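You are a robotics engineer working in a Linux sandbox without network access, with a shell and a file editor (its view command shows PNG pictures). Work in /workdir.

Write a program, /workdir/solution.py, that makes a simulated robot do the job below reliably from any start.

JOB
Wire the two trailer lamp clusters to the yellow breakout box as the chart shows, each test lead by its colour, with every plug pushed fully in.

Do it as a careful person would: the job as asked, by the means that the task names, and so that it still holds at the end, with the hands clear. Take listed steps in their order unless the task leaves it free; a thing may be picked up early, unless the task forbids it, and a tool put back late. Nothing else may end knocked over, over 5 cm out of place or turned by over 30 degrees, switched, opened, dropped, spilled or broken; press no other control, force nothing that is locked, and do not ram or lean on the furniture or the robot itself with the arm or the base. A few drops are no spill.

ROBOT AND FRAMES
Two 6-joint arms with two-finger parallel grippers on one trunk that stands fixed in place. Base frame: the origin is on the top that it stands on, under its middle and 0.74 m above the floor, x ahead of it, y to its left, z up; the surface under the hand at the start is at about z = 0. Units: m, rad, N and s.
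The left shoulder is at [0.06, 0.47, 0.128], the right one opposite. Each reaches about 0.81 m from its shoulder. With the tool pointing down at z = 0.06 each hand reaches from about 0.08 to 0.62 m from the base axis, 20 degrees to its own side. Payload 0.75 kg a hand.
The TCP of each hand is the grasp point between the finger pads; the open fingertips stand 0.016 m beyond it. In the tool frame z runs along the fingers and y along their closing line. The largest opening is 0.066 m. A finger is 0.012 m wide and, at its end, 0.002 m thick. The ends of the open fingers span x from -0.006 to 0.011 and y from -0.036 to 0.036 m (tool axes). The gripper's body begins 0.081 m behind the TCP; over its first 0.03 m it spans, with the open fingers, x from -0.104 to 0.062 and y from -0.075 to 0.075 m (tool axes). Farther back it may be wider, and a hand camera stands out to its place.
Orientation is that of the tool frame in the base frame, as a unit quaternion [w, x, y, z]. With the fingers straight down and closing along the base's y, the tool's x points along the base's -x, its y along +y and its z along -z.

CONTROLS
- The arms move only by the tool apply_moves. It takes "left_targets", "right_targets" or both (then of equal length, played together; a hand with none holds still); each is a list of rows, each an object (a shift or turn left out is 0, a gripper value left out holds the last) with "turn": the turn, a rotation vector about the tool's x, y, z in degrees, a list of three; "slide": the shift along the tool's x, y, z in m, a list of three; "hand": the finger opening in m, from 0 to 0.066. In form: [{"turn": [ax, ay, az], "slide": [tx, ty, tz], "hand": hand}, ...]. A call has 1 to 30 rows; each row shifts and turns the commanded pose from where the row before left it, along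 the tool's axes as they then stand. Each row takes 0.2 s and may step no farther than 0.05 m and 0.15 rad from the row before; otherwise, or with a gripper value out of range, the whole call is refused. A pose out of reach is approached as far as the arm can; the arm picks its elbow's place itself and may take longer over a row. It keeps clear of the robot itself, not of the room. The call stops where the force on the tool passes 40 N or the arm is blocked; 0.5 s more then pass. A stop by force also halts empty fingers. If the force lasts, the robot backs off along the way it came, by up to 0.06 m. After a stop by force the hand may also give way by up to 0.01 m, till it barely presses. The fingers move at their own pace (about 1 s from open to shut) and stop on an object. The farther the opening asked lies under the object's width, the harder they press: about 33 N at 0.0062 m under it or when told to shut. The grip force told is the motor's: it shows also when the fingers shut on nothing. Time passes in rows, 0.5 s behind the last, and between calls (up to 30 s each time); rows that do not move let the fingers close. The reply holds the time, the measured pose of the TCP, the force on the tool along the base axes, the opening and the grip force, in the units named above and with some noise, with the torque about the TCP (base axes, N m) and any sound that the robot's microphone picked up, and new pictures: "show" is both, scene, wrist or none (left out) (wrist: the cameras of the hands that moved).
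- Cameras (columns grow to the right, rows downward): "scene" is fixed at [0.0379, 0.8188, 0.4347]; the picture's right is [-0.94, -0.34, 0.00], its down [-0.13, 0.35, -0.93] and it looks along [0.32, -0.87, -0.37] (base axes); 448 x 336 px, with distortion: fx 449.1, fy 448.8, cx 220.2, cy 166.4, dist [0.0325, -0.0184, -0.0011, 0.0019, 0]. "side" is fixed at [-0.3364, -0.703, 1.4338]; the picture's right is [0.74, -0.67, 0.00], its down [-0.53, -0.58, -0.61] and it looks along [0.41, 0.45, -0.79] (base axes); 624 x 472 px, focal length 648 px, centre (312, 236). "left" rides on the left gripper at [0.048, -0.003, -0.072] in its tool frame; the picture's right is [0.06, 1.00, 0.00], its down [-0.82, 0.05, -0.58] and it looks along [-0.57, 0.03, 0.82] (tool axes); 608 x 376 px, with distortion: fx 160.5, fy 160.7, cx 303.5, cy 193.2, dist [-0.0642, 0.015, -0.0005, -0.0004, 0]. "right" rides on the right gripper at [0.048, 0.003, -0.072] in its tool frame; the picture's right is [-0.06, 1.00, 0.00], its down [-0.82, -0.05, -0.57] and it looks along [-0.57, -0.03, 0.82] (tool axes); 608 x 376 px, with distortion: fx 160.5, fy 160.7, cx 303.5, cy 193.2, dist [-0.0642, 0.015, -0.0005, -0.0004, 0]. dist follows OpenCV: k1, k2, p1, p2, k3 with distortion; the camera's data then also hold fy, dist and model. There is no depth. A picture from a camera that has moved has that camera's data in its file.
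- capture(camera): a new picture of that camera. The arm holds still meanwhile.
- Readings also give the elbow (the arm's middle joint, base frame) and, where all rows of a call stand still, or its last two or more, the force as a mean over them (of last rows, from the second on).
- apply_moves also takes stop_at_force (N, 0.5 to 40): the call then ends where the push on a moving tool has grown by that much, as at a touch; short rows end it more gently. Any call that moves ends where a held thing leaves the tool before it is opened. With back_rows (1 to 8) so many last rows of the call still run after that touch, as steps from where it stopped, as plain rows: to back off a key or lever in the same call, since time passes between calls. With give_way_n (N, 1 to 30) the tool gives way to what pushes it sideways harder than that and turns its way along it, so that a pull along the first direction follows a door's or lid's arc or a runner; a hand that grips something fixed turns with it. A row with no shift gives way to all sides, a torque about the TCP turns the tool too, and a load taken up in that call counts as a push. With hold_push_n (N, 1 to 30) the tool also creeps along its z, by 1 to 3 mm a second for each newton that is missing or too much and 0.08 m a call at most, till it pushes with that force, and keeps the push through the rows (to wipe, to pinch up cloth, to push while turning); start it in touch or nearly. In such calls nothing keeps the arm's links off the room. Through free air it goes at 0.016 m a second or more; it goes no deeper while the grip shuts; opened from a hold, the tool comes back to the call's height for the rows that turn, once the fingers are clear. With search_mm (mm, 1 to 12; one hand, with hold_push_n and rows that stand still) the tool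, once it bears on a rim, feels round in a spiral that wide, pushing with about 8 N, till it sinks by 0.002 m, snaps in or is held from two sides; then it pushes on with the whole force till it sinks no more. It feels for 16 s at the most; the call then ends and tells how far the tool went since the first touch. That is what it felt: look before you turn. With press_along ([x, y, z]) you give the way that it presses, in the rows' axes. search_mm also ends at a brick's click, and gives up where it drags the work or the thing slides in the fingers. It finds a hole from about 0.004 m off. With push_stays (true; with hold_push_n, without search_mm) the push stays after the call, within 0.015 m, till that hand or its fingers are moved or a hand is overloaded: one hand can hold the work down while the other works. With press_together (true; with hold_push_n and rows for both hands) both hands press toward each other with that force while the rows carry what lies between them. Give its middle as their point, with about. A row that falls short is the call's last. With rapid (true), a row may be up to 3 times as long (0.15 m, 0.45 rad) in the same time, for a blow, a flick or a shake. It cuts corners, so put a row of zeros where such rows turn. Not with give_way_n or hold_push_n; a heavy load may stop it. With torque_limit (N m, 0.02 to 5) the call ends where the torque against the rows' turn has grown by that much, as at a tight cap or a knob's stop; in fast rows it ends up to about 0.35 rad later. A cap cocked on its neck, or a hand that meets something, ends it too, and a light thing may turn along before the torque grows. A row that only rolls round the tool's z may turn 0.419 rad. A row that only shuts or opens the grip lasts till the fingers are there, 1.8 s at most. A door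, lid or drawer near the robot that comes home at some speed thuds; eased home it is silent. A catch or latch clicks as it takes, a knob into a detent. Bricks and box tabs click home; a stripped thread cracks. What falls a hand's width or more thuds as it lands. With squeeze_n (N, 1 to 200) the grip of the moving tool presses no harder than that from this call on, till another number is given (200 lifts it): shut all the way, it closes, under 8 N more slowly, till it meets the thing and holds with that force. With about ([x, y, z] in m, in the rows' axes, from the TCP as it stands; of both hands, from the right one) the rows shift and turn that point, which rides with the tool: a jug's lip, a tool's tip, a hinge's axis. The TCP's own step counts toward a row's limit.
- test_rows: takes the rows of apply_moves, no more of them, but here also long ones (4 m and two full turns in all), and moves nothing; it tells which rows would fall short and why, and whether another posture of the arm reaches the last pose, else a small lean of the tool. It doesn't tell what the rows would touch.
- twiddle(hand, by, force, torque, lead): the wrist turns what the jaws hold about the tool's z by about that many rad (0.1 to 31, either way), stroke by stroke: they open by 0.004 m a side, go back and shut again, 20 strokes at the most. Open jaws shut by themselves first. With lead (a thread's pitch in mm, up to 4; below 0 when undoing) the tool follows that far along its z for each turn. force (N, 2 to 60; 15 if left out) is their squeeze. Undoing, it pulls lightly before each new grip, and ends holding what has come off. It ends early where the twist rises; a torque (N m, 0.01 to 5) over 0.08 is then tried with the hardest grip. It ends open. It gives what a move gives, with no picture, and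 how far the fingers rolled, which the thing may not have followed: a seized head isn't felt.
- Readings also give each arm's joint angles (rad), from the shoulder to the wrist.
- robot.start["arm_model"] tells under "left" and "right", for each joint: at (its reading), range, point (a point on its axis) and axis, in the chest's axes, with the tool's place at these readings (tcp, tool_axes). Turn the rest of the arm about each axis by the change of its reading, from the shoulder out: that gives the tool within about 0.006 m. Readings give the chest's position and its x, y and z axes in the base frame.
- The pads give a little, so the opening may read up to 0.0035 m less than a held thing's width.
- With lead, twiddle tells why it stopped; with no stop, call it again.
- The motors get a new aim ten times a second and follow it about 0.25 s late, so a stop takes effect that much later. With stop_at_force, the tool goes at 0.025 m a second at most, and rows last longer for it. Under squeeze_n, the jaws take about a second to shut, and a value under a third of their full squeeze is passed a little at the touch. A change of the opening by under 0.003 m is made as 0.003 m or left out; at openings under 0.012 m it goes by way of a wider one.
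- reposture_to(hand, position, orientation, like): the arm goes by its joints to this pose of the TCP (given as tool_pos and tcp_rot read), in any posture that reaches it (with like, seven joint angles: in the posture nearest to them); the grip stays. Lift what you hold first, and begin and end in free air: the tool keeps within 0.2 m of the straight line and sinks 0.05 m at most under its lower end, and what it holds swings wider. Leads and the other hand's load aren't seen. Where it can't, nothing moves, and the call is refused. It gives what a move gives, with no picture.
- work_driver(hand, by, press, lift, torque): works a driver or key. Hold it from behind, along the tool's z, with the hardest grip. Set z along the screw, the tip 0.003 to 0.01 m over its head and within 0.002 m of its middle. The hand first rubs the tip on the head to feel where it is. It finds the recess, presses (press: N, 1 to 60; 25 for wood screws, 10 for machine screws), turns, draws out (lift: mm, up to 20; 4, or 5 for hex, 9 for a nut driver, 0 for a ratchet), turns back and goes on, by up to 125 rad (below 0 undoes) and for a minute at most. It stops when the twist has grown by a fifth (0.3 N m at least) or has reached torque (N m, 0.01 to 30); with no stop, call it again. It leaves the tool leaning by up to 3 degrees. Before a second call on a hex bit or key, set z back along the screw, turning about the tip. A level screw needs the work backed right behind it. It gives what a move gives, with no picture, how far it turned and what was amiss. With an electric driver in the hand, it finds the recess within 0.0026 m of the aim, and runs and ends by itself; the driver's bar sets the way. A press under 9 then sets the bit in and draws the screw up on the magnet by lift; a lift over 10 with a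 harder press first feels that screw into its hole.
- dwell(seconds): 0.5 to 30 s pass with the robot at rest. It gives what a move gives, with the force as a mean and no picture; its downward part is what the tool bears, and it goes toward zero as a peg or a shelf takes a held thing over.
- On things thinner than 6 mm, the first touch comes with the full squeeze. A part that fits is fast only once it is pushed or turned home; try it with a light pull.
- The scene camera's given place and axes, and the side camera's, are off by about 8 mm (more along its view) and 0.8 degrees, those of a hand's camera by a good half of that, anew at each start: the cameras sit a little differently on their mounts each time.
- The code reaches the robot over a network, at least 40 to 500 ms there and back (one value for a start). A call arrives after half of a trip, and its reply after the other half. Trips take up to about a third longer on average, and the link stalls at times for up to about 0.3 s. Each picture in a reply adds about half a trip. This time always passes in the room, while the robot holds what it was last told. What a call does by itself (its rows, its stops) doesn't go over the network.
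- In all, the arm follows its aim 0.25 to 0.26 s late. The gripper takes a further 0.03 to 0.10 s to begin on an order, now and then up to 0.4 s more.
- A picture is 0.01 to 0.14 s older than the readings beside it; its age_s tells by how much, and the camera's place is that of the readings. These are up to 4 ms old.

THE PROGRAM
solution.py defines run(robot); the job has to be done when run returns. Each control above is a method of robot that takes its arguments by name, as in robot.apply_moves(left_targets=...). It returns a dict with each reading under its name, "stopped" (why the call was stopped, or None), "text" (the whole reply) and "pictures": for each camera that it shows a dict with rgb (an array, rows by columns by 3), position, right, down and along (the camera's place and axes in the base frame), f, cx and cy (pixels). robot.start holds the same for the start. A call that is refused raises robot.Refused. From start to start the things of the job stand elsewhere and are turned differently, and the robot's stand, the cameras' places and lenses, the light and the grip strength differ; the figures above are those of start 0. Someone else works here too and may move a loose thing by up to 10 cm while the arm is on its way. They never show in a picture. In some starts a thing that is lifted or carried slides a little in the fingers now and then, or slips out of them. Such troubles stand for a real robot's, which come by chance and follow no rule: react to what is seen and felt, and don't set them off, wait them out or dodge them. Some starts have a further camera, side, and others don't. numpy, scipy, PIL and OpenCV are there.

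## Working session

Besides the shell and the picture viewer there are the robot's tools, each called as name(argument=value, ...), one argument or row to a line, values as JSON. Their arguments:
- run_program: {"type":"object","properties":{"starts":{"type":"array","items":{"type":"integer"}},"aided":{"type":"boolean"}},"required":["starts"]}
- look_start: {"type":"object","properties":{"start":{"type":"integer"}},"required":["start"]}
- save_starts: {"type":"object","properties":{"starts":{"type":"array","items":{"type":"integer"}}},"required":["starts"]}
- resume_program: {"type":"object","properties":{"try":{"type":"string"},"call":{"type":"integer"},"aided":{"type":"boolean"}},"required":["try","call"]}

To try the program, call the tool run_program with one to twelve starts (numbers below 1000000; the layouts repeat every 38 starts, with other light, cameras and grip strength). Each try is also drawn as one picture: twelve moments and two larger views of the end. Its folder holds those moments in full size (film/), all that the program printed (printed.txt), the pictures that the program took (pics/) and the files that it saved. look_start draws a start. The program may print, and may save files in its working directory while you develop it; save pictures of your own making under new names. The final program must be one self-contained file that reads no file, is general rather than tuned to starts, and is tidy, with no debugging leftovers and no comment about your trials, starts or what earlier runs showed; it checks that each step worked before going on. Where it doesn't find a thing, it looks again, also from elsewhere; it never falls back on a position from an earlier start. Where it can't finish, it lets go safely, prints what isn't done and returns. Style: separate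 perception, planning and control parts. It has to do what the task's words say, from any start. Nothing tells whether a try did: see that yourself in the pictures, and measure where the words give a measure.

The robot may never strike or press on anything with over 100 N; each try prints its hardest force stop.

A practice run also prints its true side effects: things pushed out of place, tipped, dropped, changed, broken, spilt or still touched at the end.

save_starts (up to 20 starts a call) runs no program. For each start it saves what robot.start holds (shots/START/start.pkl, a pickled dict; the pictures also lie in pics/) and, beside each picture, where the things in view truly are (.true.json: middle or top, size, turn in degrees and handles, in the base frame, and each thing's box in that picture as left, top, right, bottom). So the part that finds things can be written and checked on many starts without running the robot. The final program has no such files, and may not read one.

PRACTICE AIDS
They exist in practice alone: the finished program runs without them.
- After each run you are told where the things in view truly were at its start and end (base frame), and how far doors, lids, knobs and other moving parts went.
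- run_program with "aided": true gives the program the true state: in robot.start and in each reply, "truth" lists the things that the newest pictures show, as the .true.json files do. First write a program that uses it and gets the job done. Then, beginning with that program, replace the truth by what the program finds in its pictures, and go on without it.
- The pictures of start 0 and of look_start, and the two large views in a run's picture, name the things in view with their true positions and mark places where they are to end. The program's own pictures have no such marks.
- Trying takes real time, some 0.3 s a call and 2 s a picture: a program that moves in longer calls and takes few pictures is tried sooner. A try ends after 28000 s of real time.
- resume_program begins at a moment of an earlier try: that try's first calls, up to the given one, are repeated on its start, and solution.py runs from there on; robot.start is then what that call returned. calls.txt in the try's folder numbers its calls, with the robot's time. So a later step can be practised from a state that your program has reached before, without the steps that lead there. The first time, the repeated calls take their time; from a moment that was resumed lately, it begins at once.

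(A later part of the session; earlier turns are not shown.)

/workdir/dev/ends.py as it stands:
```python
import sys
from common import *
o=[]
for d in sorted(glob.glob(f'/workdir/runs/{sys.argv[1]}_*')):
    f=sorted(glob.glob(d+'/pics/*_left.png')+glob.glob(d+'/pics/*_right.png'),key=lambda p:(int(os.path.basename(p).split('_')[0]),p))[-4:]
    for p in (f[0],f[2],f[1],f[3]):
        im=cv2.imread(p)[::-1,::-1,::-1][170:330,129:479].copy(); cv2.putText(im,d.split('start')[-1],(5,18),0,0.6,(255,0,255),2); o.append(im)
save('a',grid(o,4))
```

View /workdir/view/a.png

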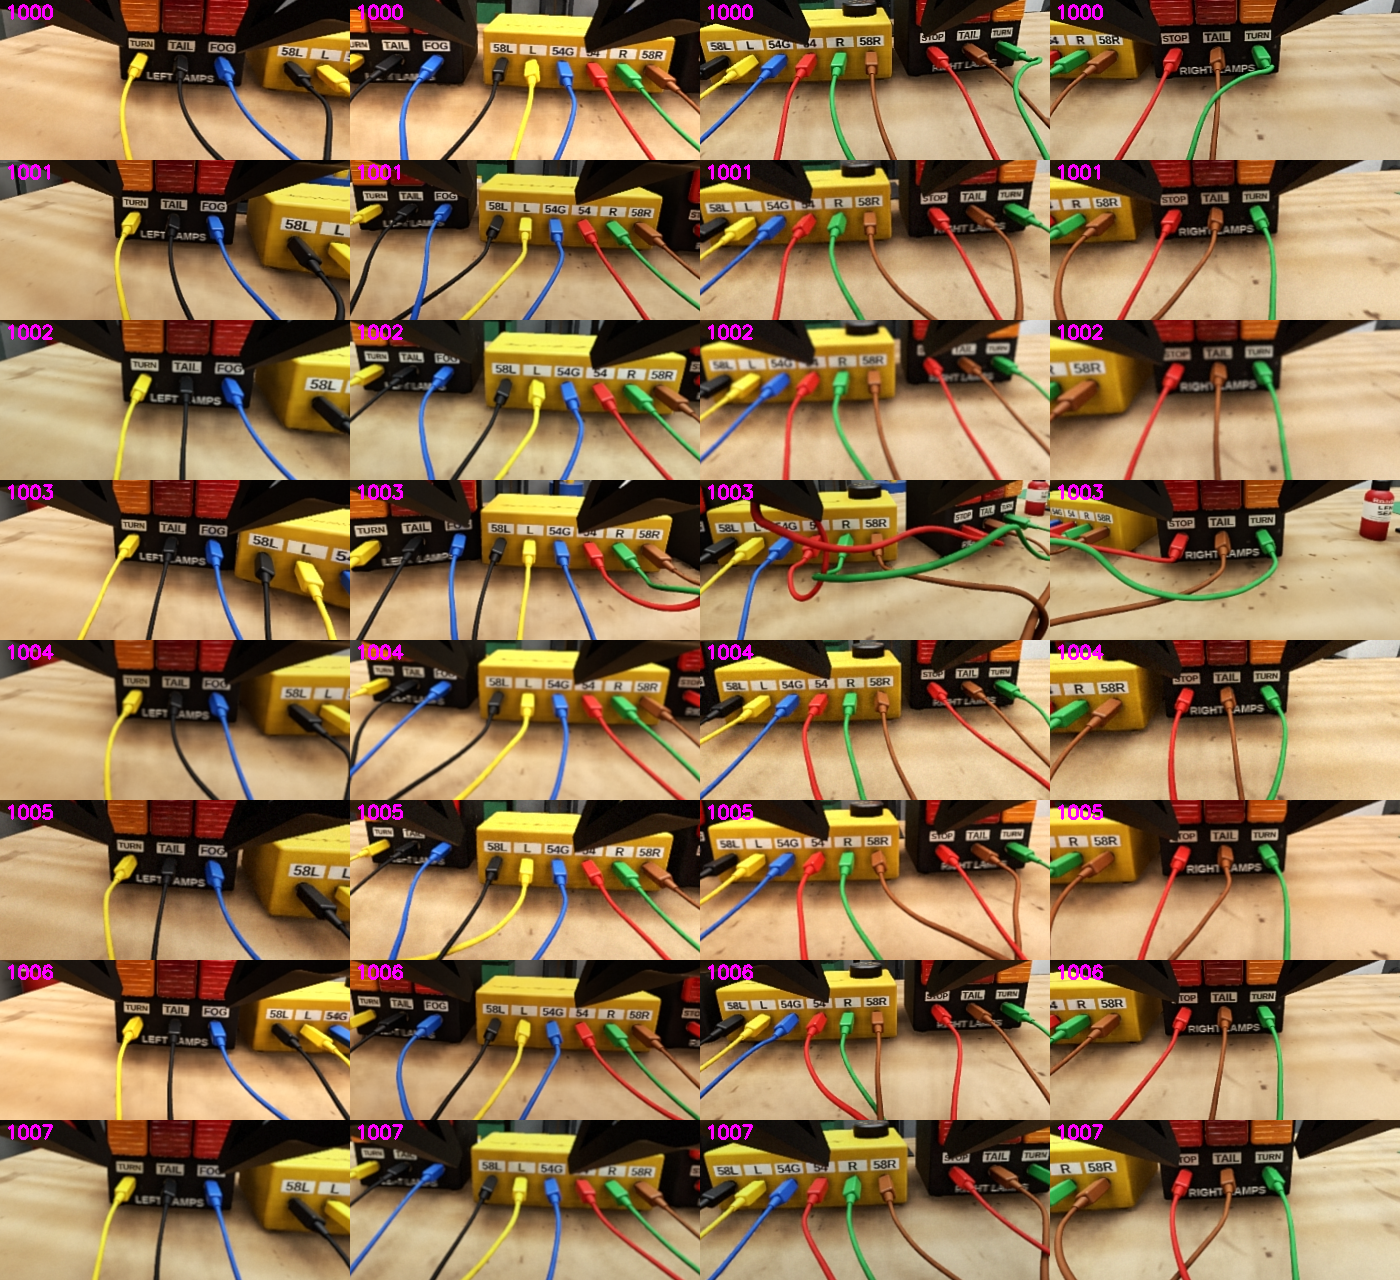

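run_program(
  starts=[1008,1009,1010,1011,1012,1013,1014,1015],
  aided=false,
)

```text
start 1008: the program ran to its end; ended at 1335 s after 878 calls; force stops 0; side effects: none; picture: runs/047_start1008/film.png
truly, at the start (base frame, m): yellow test lead middle [0.255, 0.09, 0.003]; yellow plug middle [0.368, 0.134, 0.007], turned -81.0 degrees; yellow plug middle [0.376, 0.085, 0.007], turned -81.0 degrees; blue test lead middle [0.26, -0.155, 0.003]; blue plug middle [0.357, -0.083, 0.007], turned -65.0 degrees; blue plug middle [0.379, -0.128, 0.007], turned -65.0 degrees; black test lead middle [0.185, 0.271, 0.003]; black plug middle [0.304, 0.296, 0.007], turned -90.0 degrees; black plug middle [0.303, 0.246, 0.007], turned -90.0 degrees; brown test lead middle [0.272, 0.21, 0.002]; brown plug middle [0.392, 0.238, 0.007], turned -95.0 degrees; brown plug middle [0.388, 0.188, 0.007], turned -95.0 degrees; red test lead middle [0.212, -0.26, 0.003]; red plug middle [0.311, -0.189, 0.007], turned -66.0 degrees; red plug middle [0.331, -0.235, 0.007], turned -66.0 degrees; green test lead middle [0.228, -0.015, 0.003]
truly, at the end (base frame, m): yellow test lead middle [0.333, 0.204, 0.021]; yellow plug middle [0.437, 0.101, 0.036], turned 90.0 degrees; yellow plug middle [0.442, 0.306, 0.036], turned 98.0 degrees; blue test lead middle [0.333, 0.148, 0.019]; blue plug middle [0.456, 0.215, 0.036], turned -82.0 degrees; blue plug middle [0.436, 0.067, 0.036], turned -90.0 degrees; black test lead middle [0.342, 0.193, 0.018]; black plug middle [0.437, 0.135, 0.036], turned 122.0 degrees; black plug middle [0.448, 0.261, 0.036], turned -81.0 degrees; brown test lead middle [0.326, -0.1, 0.033]; brown plug middle [0.438, -0.158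, 0.036], turned 84.0 degrees; brown plug middle [0.437, -0.035, 0.036], turned -90.0 degrees; red test lead middle [0.334, -0.036, 0.028]; red plug middle [0.443, -0.112, 0.036], turned -96.0 degrees; red plug middle [0.437, 0.033, 0.036], turned -162.0 degrees; green test lead middle [0.328, -0.101, 0.016]

start 1009: the program ran to its end; ended at 1409 s after 826 calls; force stops 0; side effects: none; picture: runs/047_start1009/film.png
truly, at the start (base frame, m): yellow test lead middle [0.249, -0.01, 0.003]; yellow plug middle [0.337, 0.071, 0.007], turned -58.0 degrees; yellow plug middle [0.364, 0.03, 0.007], turned -60.0 degrees; blue test lead middle [0.251, -0.131, 0.003]; blue plug middle [0.372, -0.14, 0.007], turned -106.0 degrees; blue plug middle [0.358, -0.188, 0.007], turned -106.0 degrees; black test lead middle [0.248, 0.324, 0.003]; black plug middle [0.368, 0.314, 0.007], turned -107.0 degrees; black plug middle [0.354, 0.266, 0.007], turned -107.0 degrees; brown test lead middle [0.257, 0.156, 0.003]; brown plug middle [0.376, 0.18, 0.007], turned -91.0 degrees; brown plug middle [0.375, 0.13, 0.007], turned -91.0 degrees; red test lead middle [0.254, -0.258, 0.003]; red plug middle [0.375, -0.269, 0.007], turned -107.0 degrees; red plug middle [0.36, -0.317, 0.007], turned -107.0 degrees; green test lead middle [0.242, 0.013, 0.004]
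truly, at the end (base frame, m): yellow test lead middle [0.336, 0.153, 0.014]; yellow plug middle [0.447, 0.249, 0.036], turned -84.0 degrees; yellow plug middle [0.437, 0.051, 0.036], turned -90.0 degrees; blue test lead middle [0.333, 0.092, 0.017]; blue plug middle [0.456, 0.157, 0.036], turned -84.0 degrees; blue plug middle [0.437, 0.017, 0.036], turned -90.0 degrees; black test lead middle [0.329, 0.142, 0.019]; black plug middle [0.451, 0.203, 0.036], turned -84.0 degrees; black plug middle [0.437, 0.085, 0.036], turned -90.0 degrees; brown test lead middle [0.322, -0.147, 0.015]; brown plug middle [0.437, -0.085, 0.036], turned -90.0 degrees; brown plug middle [0.435, -0.211, 0.036], turned -94.0 degrees; red test lead middle [0.334, -0.086, 0.026]; red plug middle [0.439, -0.165, 0.036], turned -94.0 degrees; red plug middle [0.437, -0.017, 0.036], turned 170.0 degrees; green test lead middle [0.328, -0.148, 0.019]
Trying anew: the yellow plug is not held well.
Trying anew: the grip on the green plug is not clean.

start 1010: the program ran to its end; ended at 1321 s after 774 calls; force stops 0; side effects: none; picture: runs/047_start1010/film.png
truly, at the start (base frame, m): yellow test lead middle [0.281, 0.072, 0.004]; yellow plug middle [0.4, 0.069, 0.007], turned -102.0 degrees; yellow plug middle [0.392, 0.019, 0.007], turned -102.0 degrees; blue test lead middle [0.25, -0.176, 0.003]; blue plug middle [0.364, -0.136, 0.007], turned -82.0 degrees; blue plug middle [0.371, -0.185, 0.007], turned -82.0 degrees; black test lead middle [0.19, 0.254, 0.003]; black plug middle [0.311, 0.263, 0.007], turned -97.0 degrees; black plug middle [0.304, 0.214, 0.007], turned -97.0 degrees; brown test lead middle [0.221, 0.136, 0.003]; brown plug middle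 [0.341, 0.175, 0.007], turned -81.0 degrees; brown plug middle [0.334, 0.126, 0.007], turned -81.0 degrees; red test lead middle [0.246, -0.348, 0.003]; red plug middle [0.324, -0.256, 0.007], turned -50.0 degrees; red plug middle [0.356, -0.294, 0.007], turned -51.0 degrees; green test lead middle [0.248, -0.033, 0.003]
truly, at the end (base frame, m): yellow test lead middle [0.352, 0.151, 0.023]; yellow plug middle [0.437, 0.051, 0.036], turned 129.0 degrees; yellow plug middle [0.443, 0.258, 0.036], turned -79.0 degrees; blue test lead middle [0.329, 0.102, 0.024]; blue plug middle [0.448, 0.167, 0.036], turned -87.0 degrees; blue plug middle [0.436, 0.017, 0.036], turned -90.0 degrees; black test lead middle [0.338, 0.159, 0.022]; black plug middle [0.437, 0.085, 0.036], turned -90.0 degrees; black plug middle [0.445, 0.213, 0.036], turned -66.0 degrees; brown test lead middle [0.335, -0.16, 0.017]; brown plug middle [0.437, -0.085, 0.036], turned -90.0 degrees; brown plug middle [0.459, -0.211, 0.036], turned -93.0 degrees; red test lead middle [0.346, -0.094, 0.027]; red plug middle [0.462, -0.165, 0.036], turned -94.0 degrees; red plug middle [0.437, -0.017, 0.036], turned -172.0 degrees; green test lead middle [0.343, -0.152, 0.021]

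start 1011: the program ran to its end; ended at 1142 s after 808 calls; force stops 0; side effects: none; picture: runs/047_start1011/film.png
truly, at the start (base frame, m): yellow test lead middle [0.264, 0.144, 0.003]; yellow plug middle [0.387, 0.127, 0.007], turned -109.0 degrees; yellow plug middle [0.364, 0.081, 0.007], turned -108.0 degrees; blue test lead middle [0.205, -0.02, 0.003]; blue plug middle [0.32, -0.058, 0.007], turned -117.0 degrees; blue plug middle [0.296, -0.102, 0.007], turned -119.0 degrees; black test lead middle [0.222, 0.311, 0.003]; black plug middle [0.34, 0.335, 0.007], turned -91.0 degrees; black plug middle [0.34, 0.285, 0.007], turned -91.0 degrees; brown test lead middle [0.258, 0.192, 0.003]; brown plug middle [0.374, 0.228, 0.007], turned -92.0 degrees; brown plug middle [0.377, 0.175, 0.007], turned -79.0 degrees; red test lead middle [0.264, -0.245, 0.003]; red plug middle [0.384, -0.223, 0.007], turned -91.0 degrees; red plug middle [0.383, -0.273, 0.007], turned -91.0 degrees; green test lead middle [0.264, -0.003, 0.003]
truly, at the end (base frame, m): yellow test lead middle [0.359, 0.201, 0.035]; yellow plug middle [0.442, 0.101, 0.036], turned 166.0 degrees; yellow plug middle [0.43, 0.311, 0.036], turned 90.0 degrees; blue test lead middle [0.332, 0.135, 0.027]; blue plug middle [0.443, 0.068, 0.036], turned 103.0 degrees; blue plug middle [0.431, 0.219, 0.036], turned -90.0 degrees; black test lead middle [0.334, 0.186, 0.024]; black plug middle [0.44, 0.135, 0.036], turned -107.0 degrees; black plug middle [0.431, 0.265, 0.036], turned -89.0 degrees; brown test lead middle [0.342, -0.086, 0.018]; brown plug middle [0.437, -0.155, 0.036], turned -90.0 degrees; brown plug middle [0.447, -0.035, 0.036], turned -88.0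 degrees; red test lead middle [0.327, -0.042, 0.017]; red plug middle [0.445, 0.033, 0.035], turned -88.0 degrees; red plug middle [0.437, -0.109, 0.036], turned -90.0 degrees; green test lead middle [0.335, -0.09, 0.018]
Trying anew: the green plug is not held well.

start 1012: the program ran to its end; ended at 1429 s after 925 calls; force stops 0; side effects: none; picture: runs/047_start1012/film.png
truly, at the start (base frame, m): yellow test lead middle [0.255, 0.021, 0.003]; yellow plug middle [0.359, 0.083, 0.007], turned -71.0 degrees; yellow plug middle [0.375, 0.036, 0.007], turned -73.0 degrees; blue test lead middle [0.264, -0.19, 0.005]; blue plug middle [0.376, -0.137, 0.007], turned -79.0 degrees; blue plug middle [0.383, -0.188, 0.007], turned -75.0 degrees; black test lead middle [0.282, 0.274, 0.003]; black plug middle [0.399, 0.302, 0.007], turned -88.0 degrees; black plug middle [0.401, 0.252, 0.007], turned -88.0 degrees; brown test lead middle [0.254, 0.128, 0.003]; brown plug middle [0.363, 0.18, 0.007], turned -76.0 degrees; brown plug middle [0.375, 0.132, 0.007], turned -76.0 degrees; red test lead middle [0.269, -0.215, 0.003]; red plug middle [0.39, -0.228, 0.007], turned -107.0 degrees; red plug middle [0.374, -0.275, 0.007], turned -104.0 degrees; green test lead middle [0.276, -0.02, 0.004]
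truly, at the end (base frame, m): yellow test lead middle [0.336, 0.152, 0.016]; yellow plug middle [0.45, 0.246, 0.036], turned -88.0 degrees; yellow plug middle [0.435, 0.048, 0.036], turned -91.0 degrees; blue test lead middle [0.33, 0.089, 0.016]; blue plug middle [0.453, 0.154, 0.036], turned -88.0 degrees; blue plug middle [0.434, 0.014, 0.036], turned -91.0 degrees; black test lead middle [0.338, 0.148, 0.025]; black plug middle [0.436, 0.082, 0.036], turned -91.0 degrees; black plug middle [0.452, 0.2, 0.036], turned 95.0 degrees; brown test lead middle [0.327, -0.15, 0.028]; brown plug middle [0.436, -0.205, 0.036], turned 87.0 degrees; brown plug middle [0.433, -0.088, 0.036], turned -91.0 degrees; red test lead middle [0.327, -0.071, 0.023]; red plug middle [0.437, -0.159, 0.036], turned -89.0 degrees; red plug middle [0.434, -0.02, 0.036], turned 88.0 degrees; green test lead middle [0.329, -0.149, 0.019]
Trying anew: the grip on the red plug is not clean.
Trying anew: the green plug is not held well.

start 1013: the program ran to its end; ended at 1273 s after 793 calls; force stops 0; side effects: none; picture: runs/047_start1013/film.png
truly, at the start (base frame, m): yellow test lead middle [0.238, 0.054, 0.003]; yellow plug middle [0.353, 0.091, 0.007], turned -84.0 degrees; yellow plug middle [0.358, 0.041, 0.007], turned -84.0 degrees; blue test lead middle [0.174, -0.03, 0.003]; blue plug middle [0.296, -0.005, 0.007], turned -88.0 degrees; blue plug middle [0.289, -0.047, 0.007], turned -87.0 degrees; black test lead middle [0.227, 0.287, 0.003]; black plug middle [0.346, 0.307, 0.007], turned -92.0 degrees; black plug middle [0.344, 0.257, 0.007], turned -92.0 degrees; brown test lead middle [0.226, 0.192, 0.003]; brown plug middle [0.347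, 0.183, 0.007], turned -106.0 degrees; brown plug middle [0.333, 0.135, 0.007], turned -106.0 degrees; red test lead middle [0.264, -0.338, 0.003]; red plug middle [0.349, -0.251, 0.007], turned -56.0 degrees; red plug middle [0.377, -0.293, 0.007], turned -56.0 degrees; green test lead middle [0.261, -0.043, 0.003]
truly, at the end (base frame, m): yellow test lead middle [0.327, 0.157, 0.016]; yellow plug middle [0.437, 0.251, 0.036], turned -90.0 degrees; yellow plug middle [0.431, 0.055, 0.036], turned -92.0 degrees; blue test lead middle [0.32, 0.1, 0.017]; blue plug middle [0.436, 0.159, 0.036], turned -90.0 degrees; blue plug middle [0.431, 0.021, 0.036], turned -92.0 degrees; black test lead middle [0.329, 0.15, 0.024]; black plug middle [0.432, 0.089, 0.036], turned -92.0 degrees; black plug middle [0.437, 0.205, 0.036], turned 90.0 degrees; brown test lead middle [0.333, -0.151, 0.021]; brown plug middle [0.445, -0.201, 0.036], turned 83.0 degrees; brown plug middle [0.428, -0.081, 0.036], turned -91.0 degrees; red test lead middle [0.327, -0.091, 0.02]; red plug middle [0.43, -0.013, 0.036], turned -91.0 degrees; red plug middle [0.451, -0.155, 0.036], turned -98.0 degrees; green test lead middle [0.327, -0.147, 0.017]

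start 1014: the program ran to its end; ended at 1446 s after 814 calls; force stops 0; side effects: none; picture: runs/047_start1014/film.png
truly, at the start (base frame, m): yellow test lead middle [0.249, 0.068, 0.003]; yellow plug middle [0.37, 0.072, 0.007], turned -100.0 degrees; yellow plug middle [0.361, 0.023, 0.007], turned -100.0 degrees; blue test lead middle [0.227, -0.151, 0.003]; blue plug middle [0.346, -0.127, 0.007], turned -91.0 degrees; blue plug middle [0.345, -0.177, 0.007], turned -92.0 degrees; black test lead middle [0.275, 0.259, 0.003]; black plug middle [0.382, 0.314, 0.007], turned -74.0 degrees; black plug middle [0.396, 0.266, 0.007], turned -74.0 degrees; brown test lead middle [0.259, 0.145, 0.003]; brown plug middle [0.368, 0.198, 0.007], turned -75.0 degrees; brown plug middle [0.38, 0.15, 0.007], turned -75.0 degrees; red test lead middle [0.245, -0.211, 0.004]; red plug middle [0.359, -0.255, 0.007], turned -114.0 degrees; red plug middle [0.332, -0.294, 0.007], turned -125.0 degrees; green test lead middle [0.234, -0.042, 0.003]
truly, at the end (base frame, m): yellow test lead middle [0.338, 0.154, 0.028]; yellow plug middle [0.433, 0.056, 0.036], turned -92.0 degrees; yellow plug middle [0.437, 0.251, 0.036], turned 29.0 degrees; blue test lead middle [0.322, 0.106, 0.016]; blue plug middle [0.437, 0.159, 0.036], turned -90.0 degrees; blue plug middle [0.432, 0.022, 0.036], turned -92.0 degrees; black test lead middle [0.325, 0.148, 0.032]; black plug middle [0.434, 0.09, 0.036], turned -92.0 degrees; black plug middle [0.437, 0.205, 0.036], turned 89.0 degrees; brown test lead middle [0.335, -0.153, 0.025]; brown plug middle [0.429, -0.08, 0.036], turned -92.0 degrees; brown plug middle [0.436, -0.205, 0.036], turned 91.0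 degrees; red test lead middle [0.321, -0.095, 0.021]; red plug middle [0.431, -0.012, 0.036], turned -91.0 degrees; red plug middle [0.437, -0.159, 0.036], turned -90.0 degrees; green test lead middle [0.328, -0.154, 0.016]

start 1015: the program ran to its end; ended at 1409 s after 801 calls; force stops 0; side effects: none; picture: runs/047_start1015/film.png
truly, at the start (base frame, m): yellow test lead middle [0.215, 0.091, 0.003]; yellow plug middle [0.329, 0.109, 0.007], turned -93.0 degrees; yellow plug middle [0.337, 0.061, 0.007], turned -94.0 degrees; blue test lead middle [0.275, -0.111, 0.003]; blue plug middle [0.392, -0.078, 0.007], turned -86.0 degrees; blue plug middle [0.396, -0.128, 0.007], turned -86.0 degrees; black test lead middle [0.267, 0.303, 0.003]; black plug middle [0.372, 0.364, 0.007], turned -72.0 degrees; black plug middle [0.387, 0.316, 0.007], turned -72.0 degrees; brown test lead middle [0.264, 0.129, 0.003]; brown plug middle [0.357, 0.205, 0.007], turned -68.0 degrees; brown plug middle [0.381, 0.161, 0.007], turned -62.0 degrees; red test lead middle [0.277, -0.216, 0.003]; red plug middle [0.398, -0.207, 0.007], turned -97.0 degrees; red plug middle [0.391, -0.256, 0.007], turned -97.0 degrees; green test lead middle [0.283, 0.002, 0.003]
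truly, at the end (base frame, m): yellow test lead middle [0.33, 0.198, 0.017]; yellow plug middle [0.436, 0.101, 0.036], turned 90.0 degrees; yellow plug middle [0.437, 0.301, 0.036], turned 90.0 degrees; blue test lead middle [0.323, 0.141, 0.018]; blue plug middle [0.437, 0.209, 0.036], turned -90.0 degrees; blue plug middle [0.437, 0.067, 0.036], turned -90.0 degrees; black test lead middle [0.322, 0.2, 0.018]; black plug middle [0.437, 0.255, 0.036], turned -90.0 degrees; black plug middle [0.437, 0.135, 0.036], turned -90.0 degrees; brown test lead middle [0.323, -0.099, 0.015]; brown plug middle [0.437, -0.036, 0.036], turned -88.0 degrees; brown plug middle [0.436, -0.155, 0.036], turned -90.0 degrees; red test lead middle [0.329, -0.034, 0.013]; red plug middle [0.437, 0.033, 0.036], turned -90.0 degrees; red plug middle [0.437, -0.109, 0.036], turned -90.0 degrees; green test lead middle [0.331, -0.101, 0.022]
Trying anew: the yellow plug is not held well.
```

```bash
cd /workdir/dev; cp ../solution.py final047.py; python ends.py 047
```

```text
(no output)
```

View /workdir/view/a.png

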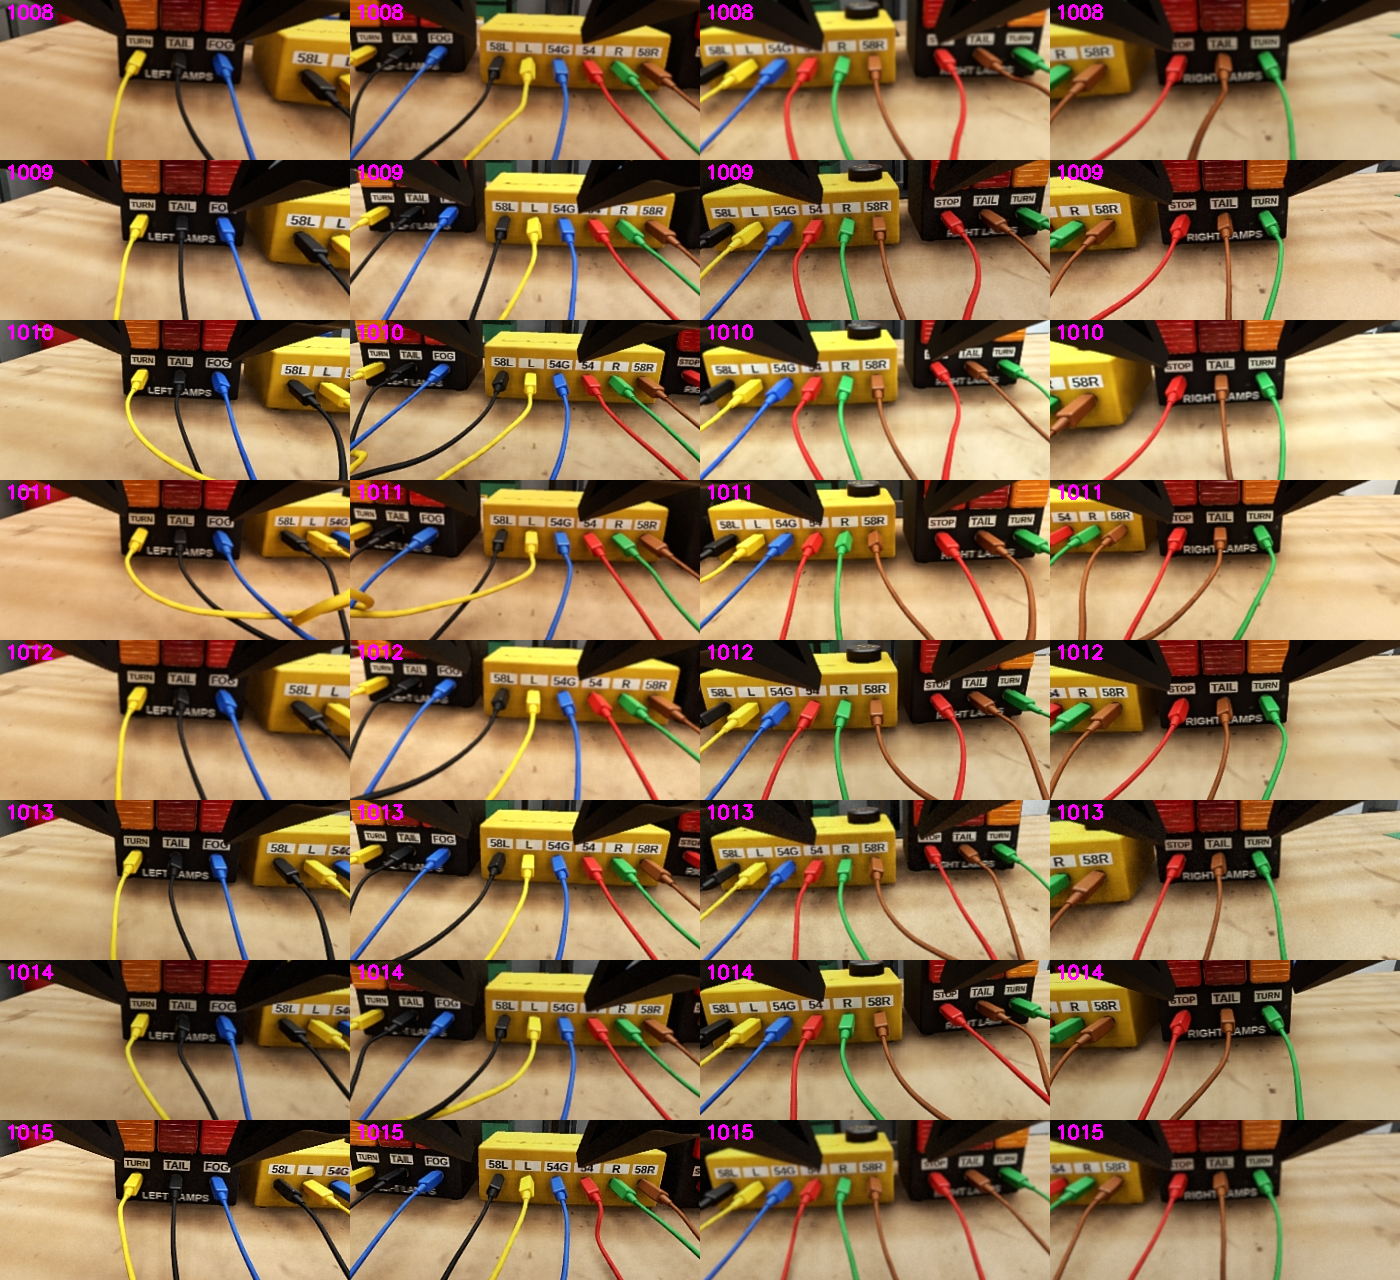

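run_program(
  starts=[1016,1017,1018,1019,1020,1021,1022,1023],
  aided=false,
)

```text
start 1016: the program ran to its end; ended at 1614 s after 832 calls; force stops 0; side effects: none; picture: runs/048_start1016/film.png
truly, at the start (base frame, m): yellow test lead middle [0.257, -0.042, 0.003]; yellow plug middle [0.356, 0.027, 0.007], turned -67.0 degrees; yellow plug middle [0.376, -0.019, 0.007], turned -67.0 degrees; blue test lead middle [0.255, -0.212, 0.003]; blue plug middle [0.371, -0.179, 0.007], turned -79.0 degrees; blue plug middle [0.376, -0.227, 0.007], turned -86.0 degrees; black test lead middle [0.285, 0.251, 0.003]; black plug middle [0.405, 0.238, 0.007], turned -108.0 degrees; black plug middle [0.389, 0.19, 0.007], turned -108.0 degrees; brown test lead middle [0.28, 0.091, 0.003]; brown plug middle [0.39, 0.144, 0.007], turned -76.0 degrees; brown plug middle [0.402, 0.095, 0.007], turned -76.0 degrees; red test lead middle [0.227, -0.304, 0.003]; red plug middle [0.349, -0.305, 0.007], turned -102.0 degrees; red plug middle [0.338, -0.354, 0.007], turned -102.0 degrees; green test lead middle [0.245, -0.175, 0.003]
truly, at the end (base frame, m): yellow test lead middle [0.345, 0.106, 0.024]; yellow plug middle [0.436, 0.001, 0.036], turned 90.0 degrees; yellow plug middle [0.454, 0.208, 0.036], turned -89.0 degrees; blue test lead middle [0.337, 0.047, 0.031]; blue plug middle [0.437, -0.033, 0.036], turned -90.0 degrees; blue plug middle [0.455, 0.116, 0.036], turned -90.0 degrees; black test lead middle [0.333, 0.106, 0.015]; black plug middle [0.455, 0.162, 0.036], turned -90.0 degrees; black plug middle [0.437, 0.035, 0.036], turned -90.0 degrees; brown test lead middle [0.331, -0.201, 0.027]; brown plug middle [0.438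, -0.263, 0.036], turned 86.0 degrees; brown plug middle [0.437, -0.135, 0.036], turned -90.0 degrees; red test lead middle [0.336, -0.138, 0.027]; red plug middle [0.442, -0.217, 0.036], turned -95.0 degrees; red plug middle [0.437, -0.067, 0.036], turned 38.0 degrees; green test lead middle [0.348, -0.2, 0.027]
Trying anew: the grip on the blue plug is not clean.

start 1017: the program ran to its end; ended at 1964 s after 1223 calls; force stops 0; side effects: none; picture: runs/048_start1017/film.png
truly, at the start (base frame, m): yellow test lead middle [0.26, 0.087, 0.003]; yellow plug middle [0.367, 0.12, 0.007], turned -93.0 degrees; yellow plug middle [0.388, 0.077, 0.007], turned -86.0 degrees; blue test lead middle [0.242, -0.142, 0.003]; blue plug middle [0.35, -0.085, 0.007], turned -73.0 degrees; blue plug middle [0.363, -0.131, 0.007], turned -78.0 degrees; black test lead middle [0.224, 0.291, 0.003]; black plug middle [0.344, 0.307, 0.007], turned -94.0 degrees; black plug middle [0.34, 0.257, 0.007], turned -94.0 degrees; brown test lead middle [0.275, 0.187, 0.003]; brown plug middle [0.395, 0.208, 0.007], turned -92.0 degrees; brown plug middle [0.393, 0.158, 0.007], turned -92.0 degrees; red test lead middle [0.263, -0.189, 0.003]; red plug middle [0.384, -0.211, 0.007], turned -102.0 degrees; red plug middle [0.361, -0.255, 0.007], turned -112.0 degrees; green test lead middle [0.254, 0.039, 0.003]
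truly, at the end (base frame, m): yellow test lead middle [0.339, 0.206, 0.015]; yellow plug middle [0.458, 0.306, 0.036], turned -94.0 degrees; yellow plug middle [0.423, 0.091, 0.036], turned -86.0 degrees; blue test lead middle [0.352, 0.157, 0.023]; blue plug middle [0.425, 0.057, 0.036], turned 93.0 degrees; blue plug middle [0.452, 0.214, 0.036], turned -94.0 degrees; black test lead middle [0.34, 0.202, 0.023]; black plug middle [0.42, 0.125, 0.036], turned -93.0 degrees; black plug middle [0.455, 0.26, 0.036], turned -94.0 degrees; brown test lead middle [0.35, -0.126, 0.027]; brown plug middle [0.432, -0.045, 0.036], turned -86.0 degrees; brown plug middle [0.461, -0.162, 0.036], turned 93.0 degrees; red test lead middle [0.346, -0.093, 0.023]; red plug middle [0.428, 0.023, 0.036], turned -86.0 degrees; red plug middle [0.46, -0.116, 0.036], turned -87.0 degrees; green test lead middle [0.343, -0.122, 0.023]
Trying anew: a cord is caught.
Trying anew: a cord is caught.
Trying anew: a cord is caught.
Trying anew: a cord is caught.
Trying anew: a cord is caught.
Trying anew: a cord is caught.
Trying anew: a cord is caught.
Trying anew: a cord is caught.
Trying anew: a cord is caught.
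Trying anew: a cord is caught.
Trying anew: the red plug is not held well.
Trying anew: a cord is caught.

start 1018: the program ran to its end; ended at 2670 s after 1551 calls; force stops 0; side effects: left cluster tipped; left cluster was pushed out of place; picture: runs/048_start1018/film.png
truly, at the start (base frame, m): yellow test lead middle [0.245, 0.136, 0.003]; yellow plug middle [0.356, 0.13, 0.007], turned -109.0 degrees; yellow plug middle [0.361, 0.08, 0.007], turned -105.0 degrees; blue test lead middle [0.213, -0.038, 0.004]; blue plug middle [0.329, -0.071, 0.007], turned -111.0 degrees; blue plug middle [0.307, -0.114, 0.007], turned -115.0 degrees; black test lead middle [0.203, 0.228, 0.017]; black plug middle [0.286, 0.308, 0.007], turned -78.0 degrees; black plug middle [0.316, 0.269, 0.007], turned 15.0 degrees; brown test lead middle [0.262, 0.198, 0.003]; brown plug middle [0.389, 0.221, 0.007], turned -91.0 degrees; brown plug middle [0.371, 0.174, 0.007], turned -91.0 degrees; red test lead middle [0.235, -0.19, 0.003]; red plug middle [0.351, -0.155, 0.007], turned -85.0 degrees; red plug middle [0.356, -0.205, 0.007], turned -85.0 degrees; green test lead middle [0.274, -0.02, 0.003]
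truly, at the end (base frame, m): yellow test lead middle [0.398, 0.257, 0.063]; yellow plug middle [0.467, 0.312, 0.103], turned -94.0 degrees; yellow plug middle [0.45, 0.128, 0.036], turned -99.0 degrees; blue test lead middle [0.367, 0.163, 0.071]; blue plug middle [0.458, 0.221, 0.104], turned -114.0 degrees; blue plug middle [0.444, 0.094, 0.036], turned -99.0 degrees; black test lead middle [0.388, 0.221, 0.095]; black plug middle [0.463, 0.266, 0.104], turned -41.0 degrees; black plug middle [0.455, 0.162, 0.036], turned -99.0 degrees; brown test lead middle [0.348, -0.085, 0.025]; brown plug middle [0.428, -0.006, 0.036], turned -98.0 degrees; brown plug middle [0.437, -0.155, 0.036], turned -90.0 degrees; red test lead middle [0.328, -0.014, 0.017]; red plug middle [0.439, 0.061, 0.036], turned -99.0 degrees; red plug middle [0.437, -0.109, 0.036], turned -90.0 degrees; green test lead middle [0.334, -0.085, 0.017]
Trying anew: the yellow plug is not held well.
Trying anew: a cord is caught.
Trying anew: a cord is caught.
Trying anew: a cord is caught.
Trying anew: a cord is caught.
Trying anew: a cord is caught.
Trying anew: the brown plug was not where it could be gripped.
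Trying anew: a cord is caught.
Trying anew: stopped in row 1 (left hand): the held thing left the tool; the commanded pose is now the measured one.
Trying anew: a cord is caught.
Trying anew: a cord is caught.
Trying anew: a cord is caught.
Trying anew: a cord is caught.
Trying anew: the grip on the brown plug is not clean.
Trying anew: the brown plug was not where it could be gripped.
Trying anew: a cord is caught.
Trying anew: a cord is caught.
Trying anew: a cord is caught.
Trying anew: the brown plug is not held well.
Trying anew: the brown plug was not where it could be gripped.
Trying anew: a cord is caught.
Trying anew: the brown plug was not where it could be gripped.

start 1019: the program ran to its end; ended at 1565 s after 799 calls; force stops 0; side effects: none; picture: runs/048_start1019/film.png
truly, at the start (base frame, m): yellow test lead middle [0.282, 0.06, 0.003]; yellow plug middle [0.379, 0.133, 0.007], turned -65.0 degrees; yellow plug middle [0.4, 0.087, 0.007], turned -65.0 degrees; blue test lead middle [0.18, -0.024, 0.003]; blue plug middle [0.299, -0.001, 0.007], turned -91.0 degrees; blue plug middle [0.298, -0.051, 0.007], turned -91.0 degrees; black test lead middle [0.252, 0.277, 0.016]; black plug middle [0.353, 0.331, 0.007], turned -100.0 degrees; black plug middle [0.373, 0.291, 0.007], turned 9.0 degrees; brown test lead middle [0.265, 0.217, 0.003]; brown plug middle [0.388, 0.226, 0.007], turned -92.0 degrees; brown plug middle [0.377, 0.18, 0.007], turned -94.0 degrees; red test lead middle [0.252, -0.213, 0.003]; red plug middle [0.371, -0.192, 0.007], turned -92.0 degrees; red plug middle [0.37, -0.242, 0.007], turned -92.0 degrees; green test lead middle [0.273, 0.029, 0.005]
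truly, at the end (base frame, m): yellow test lead middle [0.331, 0.202, 0.019]; yellow plug middle [0.437, 0.101, 0.036], turned 90.0 degrees; yellow plug middle [0.435, 0.309, 0.036], turned -90.0 degrees; blue test lead middle [0.33, 0.136, 0.027]; blue plug middle [0.437, 0.067, 0.036], turned 131.0 degrees; blue plug middle [0.433, 0.217, 0.036], turned -90.0 degrees; black test lead middle [0.334, 0.2, 0.017]; black plug middle [0.434, 0.263, 0.036], turned -91.0 degrees; black plug middle [0.437, 0.135, 0.036], turned 90.0 degrees; brown test lead middle [0.352, -0.112, 0.016]; brown plug middle [0.467, -0.159, 0.036], turned -91.0 degrees; brown plug middle [0.437, -0.035, 0.036], turned -89.0 degrees; red test lead middle [0.341, -0.053, 0.018]; red plug middle [0.437, 0.033, 0.036], turned -90.0 degrees; red plug middle [0.468, -0.113, 0.036], turned -91.0 degrees; green test lead middle [0.346, -0.11, 0.023]

start 1020: the program ran to its end; ended at 1687 s after 814 calls; force stops 0; side effects: none; picture: runs/048_start1020/film.png
truly, at the start (base frame, m): yellow test lead middle [0.192, 0.211, 0.003]; yellow plug middle [0.313, 0.221, 0.007], turned -97.0 degrees; yellow plug middle [0.306, 0.171, 0.007], turned -97.0 degrees; blue test lead middle [0.151, -0.007, 0.003]; blue plug middle [0.267, 0.03, 0.007], turned -84.0 degrees; blue plug middle [0.272, -0.02, 0.007], turned -84.0 degrees; black test lead middle [0.246, 0.494, 0.003]; black plug middle [0.355, 0.443, 0.007], turned -127.0 degrees; black plug middle [0.325, 0.403, 0.007], turned -127.0 degrees; brown test lead middle [0.215, 0.31, 0.003]; brown plug middle [0.332, 0.34, 0.007], turned -88.0 degrees; brown plug middle [0.334, 0.29, 0.007], turned -88.0 degrees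; red test lead middle [0.115, -0.099, 0.003]; red plug middle [0.229, -0.057, 0.007], turned -82.0 degrees; red plug middle [0.236, -0.107, 0.007], turned -82.0 degrees; green test lead middle [0.237, 0.108, 0.003]
truly, at the end (base frame, m): yellow test lead middle [0.295, 0.311, 0.017]; yellow plug middle [0.415, 0.398, 0.036], turned -87.0 degrees; yellow plug middle [0.387, 0.201, 0.036], turned -90.0 degrees; blue test lead middle [0.291, 0.249, 0.017]; blue plug middle [0.42, 0.306, 0.036], turned -87.0 degrees; blue plug middle [0.387, 0.167, 0.036], turned -90.0 degrees; black test lead middle [0.289, 0.307, 0.019]; black plug middle [0.418, 0.352, 0.036], turned -87.0 degrees; black plug middle [0.387, 0.235, 0.036], turned -91.0 degrees; brown test lead middle [0.283, 0.006, 0.025]; brown plug middle [0.39, -0.057, 0.036], turned -96.0 degrees; brown plug middle [0.387, 0.065, 0.036], turned -71.0 degrees; red test lead middle [0.234, 0.075, 0.023]; red plug middle [0.262, -0.059, 0.007], turned 65.0 degrees; red plug middle [0.387, 0.133, 0.036], turned -90.0 degrees; green test lead middle [0.278, 0.0, 0.018]
Not done: no red plug is seated in STOP of the right unit.

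start 1021: the program ran to its end; ended at 1192 s after 779 calls; force stops 0; side effects: none; picture: runs/048_start1021/film.png
truly, at the start (base frame, m): yellow test lead middle [0.231, 0.071, 0.003]; yellow plug middle [0.339, 0.126, 0.007], turned -75.0 degrees; yellow plug middle [0.352, 0.078, 0.007], turned -75.0 degrees; blue test lead middle [0.267, -0.123, 0.002]; blue plug middle [0.367, -0.066, 0.007], turned -62.0 degrees; blue plug middle [0.391, -0.11, 0.007], turned -62.0 degrees; black test lead middle [0.279, 0.337, 0.003]; black plug middle [0.396, 0.309, 0.007], turned -115.0 degrees; black plug middle [0.375, 0.264, 0.007], turned -115.0 degrees; brown test lead middle [0.287, 0.207, 0.003]; brown plug middle [0.407, 0.222, 0.007], turned -95.0 degrees; brown plug middle [0.403, 0.172, 0.007], turned -95.0 degrees; red test lead middle [0.171, -0.188, 0.003]; red plug middle [0.29, -0.163, 0.007], turned -90.0 degrees; red plug middle [0.29, -0.213, 0.007], turned -90.0 degrees; green test lead middle [0.229, -0.008, 0.003]
truly, at the end (base frame, m): yellow test lead middle [0.338, 0.205, 0.019]; yellow plug middle [0.453, 0.302, 0.036], turned -85.0 degrees; yellow plug middle [0.437, 0.101, 0.036], turned -91.0 degrees; blue test lead middle [0.343, 0.134, 0.026]; blue plug middle [0.438, 0.066, 0.036], turned -117.0 degrees; blue plug middle [0.461, 0.21, 0.036], turned -85.0 degrees; black test lead middle [0.335, 0.2, 0.019]; black plug middle [0.458, 0.256, 0.036], turned -85.0 degrees; black plug middle [0.437, 0.134, 0.036], turned -90.0 degrees; brown test lead middle [0.34, -0.095, 0.018]; brown plug middle [0.446, -0.151, 0.036], turned -93.0 degrees; brown plug middle [0.437, -0.036, 0.036], turned -90.0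 degrees; red test lead middle [0.329, -0.045, 0.019]; red plug middle [0.437, 0.032, 0.036], turned -90.0 degrees; red plug middle [0.448, -0.105, 0.036], turned -92.0 degrees; green test lead middle [0.333, -0.101, 0.017]

start 1022: the program ran to its end; ended at 1534 s after 834 calls; force stops 0; side effects: none; picture: runs/048_start1022/film.png
truly, at the start (base frame, m): yellow test lead middle [0.274, 0.06, 0.003]; yellow plug middle [0.392, 0.087, 0.007], turned -89.0 degrees; yellow plug middle [0.393, 0.037, 0.007], turned -89.0 degrees; blue test lead middle [0.202, -0.172, 0.003]; blue plug middle [0.307, -0.11, 0.007], turned -71.0 degrees; blue plug middle [0.323, -0.158, 0.007], turned -71.0 degrees; black test lead middle [0.173, 0.256, 0.003]; black plug middle [0.294, 0.259, 0.007], turned -100.0 degrees; black plug middle [0.286, 0.21, 0.007], turned -102.0 degrees; brown test lead middle [0.263, 0.214, 0.003]; brown plug middle [0.383, 0.202, 0.007], turned -107.0 degrees; brown plug middle [0.368, 0.154, 0.007], turned -107.0 degrees; red test lead middle [0.232, -0.26, 0.003]; red plug middle [0.344, -0.215, 0.007], turned -80.0 degrees; red plug middle [0.354, -0.264, 0.007], turned -80.0 degrees; green test lead middle [0.285, -0.108, 0.003]
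truly, at the end (base frame, m): yellow test lead middle [0.33, 0.153, 0.016]; yellow plug middle [0.437, 0.251, 0.036], turned -90.0 degrees; yellow plug middle [0.437, 0.051, 0.036], turned -90.0 degrees; blue test lead middle [0.324, 0.091, 0.017]; blue plug middle [0.437, 0.159, 0.036], turned -90.0 degrees; blue plug middle [0.437, 0.017, 0.036], turned -90.0 degrees; black test lead middle [0.322, 0.144, 0.018]; black plug middle [0.437, 0.205, 0.036], turned -90.0 degrees; black plug middle [0.436, 0.085, 0.036], turned -90.0 degrees; brown test lead middle [0.39, -0.192, 0.034]; brown plug middle [0.456, -0.213, 0.036], turned 94.0 degrees; brown plug middle [0.437, -0.085, 0.036], turned 90.0 degrees; red test lead middle [0.349, -0.102, 0.024]; red plug middle [0.453, -0.167, 0.036], turned 95.0 degrees; red plug middle [0.437, -0.017, 0.036], turned -90.0 degrees; green test lead middle [0.344, -0.162, 0.018]

start 1023: the program ran to its end; ended at 1149 s after 768 calls; force stops 0; side effects: none; picture: runs/048_start1023/film.png
truly, at the start (base frame, m): yellow test lead middle [0.279, 0.076, 0.003]; yellow plug middle [0.391, 0.122, 0.007], turned -80.0 degrees; yellow plug middle [0.4, 0.073, 0.007], turned -80.0 degrees; blue test lead middle [0.213, -0.034, 0.003]; blue plug middle [0.33, -0.065, 0.007], turned -115.0 degrees; blue plug middle [0.308, -0.11, 0.007], turned -117.0 degrees; black test lead middle [0.223, 0.321, 0.003]; black plug middle [0.343, 0.327, 0.007], turned -99.0 degrees; black plug middle [0.336, 0.278, 0.007], turned -99.0 degrees; brown test lead middle [0.192, 0.202, 0.003]; brown plug middle [0.313, 0.208, 0.007], turned -99.0 degrees; brown plug middle [0.306, 0.159, 0.007], turned -99.0 degrees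; red test lead middle [0.297, -0.305, 0.003]; red plug middle [0.395, -0.233, 0.007], turned -65.0 degrees; red plug middle [0.416, -0.279, 0.007], turned -65.0 degrees; green test lead middle [0.293, -0.021, 0.003]
truly, at the end (base frame, m): yellow test lead middle [0.335, 0.2, 0.019]; yellow plug middle [0.434, 0.305, 0.036], turned -84.0 degrees; yellow plug middle [0.453, 0.104, 0.036], turned -93.0 degrees; blue test lead middle [0.343, 0.133, 0.026]; blue plug middle [0.45, 0.07, 0.036], turned 88.0 degrees; blue plug middle [0.444, 0.213, 0.036], turned -84.0 degrees; black test lead middle [0.332, 0.195, 0.016]; black plug middle [0.438, 0.259, 0.036], turned -84.0 degrees; black plug middle [0.454, 0.138, 0.036], turned -93.0 degrees; brown test lead middle [0.328, -0.093, 0.016]; brown plug middle [0.446, -0.032, 0.036], turned -93.0 degrees; brown plug middle [0.438, -0.16, 0.036], turned -93.0 degrees; red test lead middle [0.339, -0.03, 0.028]; red plug middle [0.44, -0.114, 0.036], turned -93.0 degrees; red plug middle [0.449, 0.036, 0.037], turned -178.0 degrees; green test lead middle [0.338, -0.093, 0.023]
```

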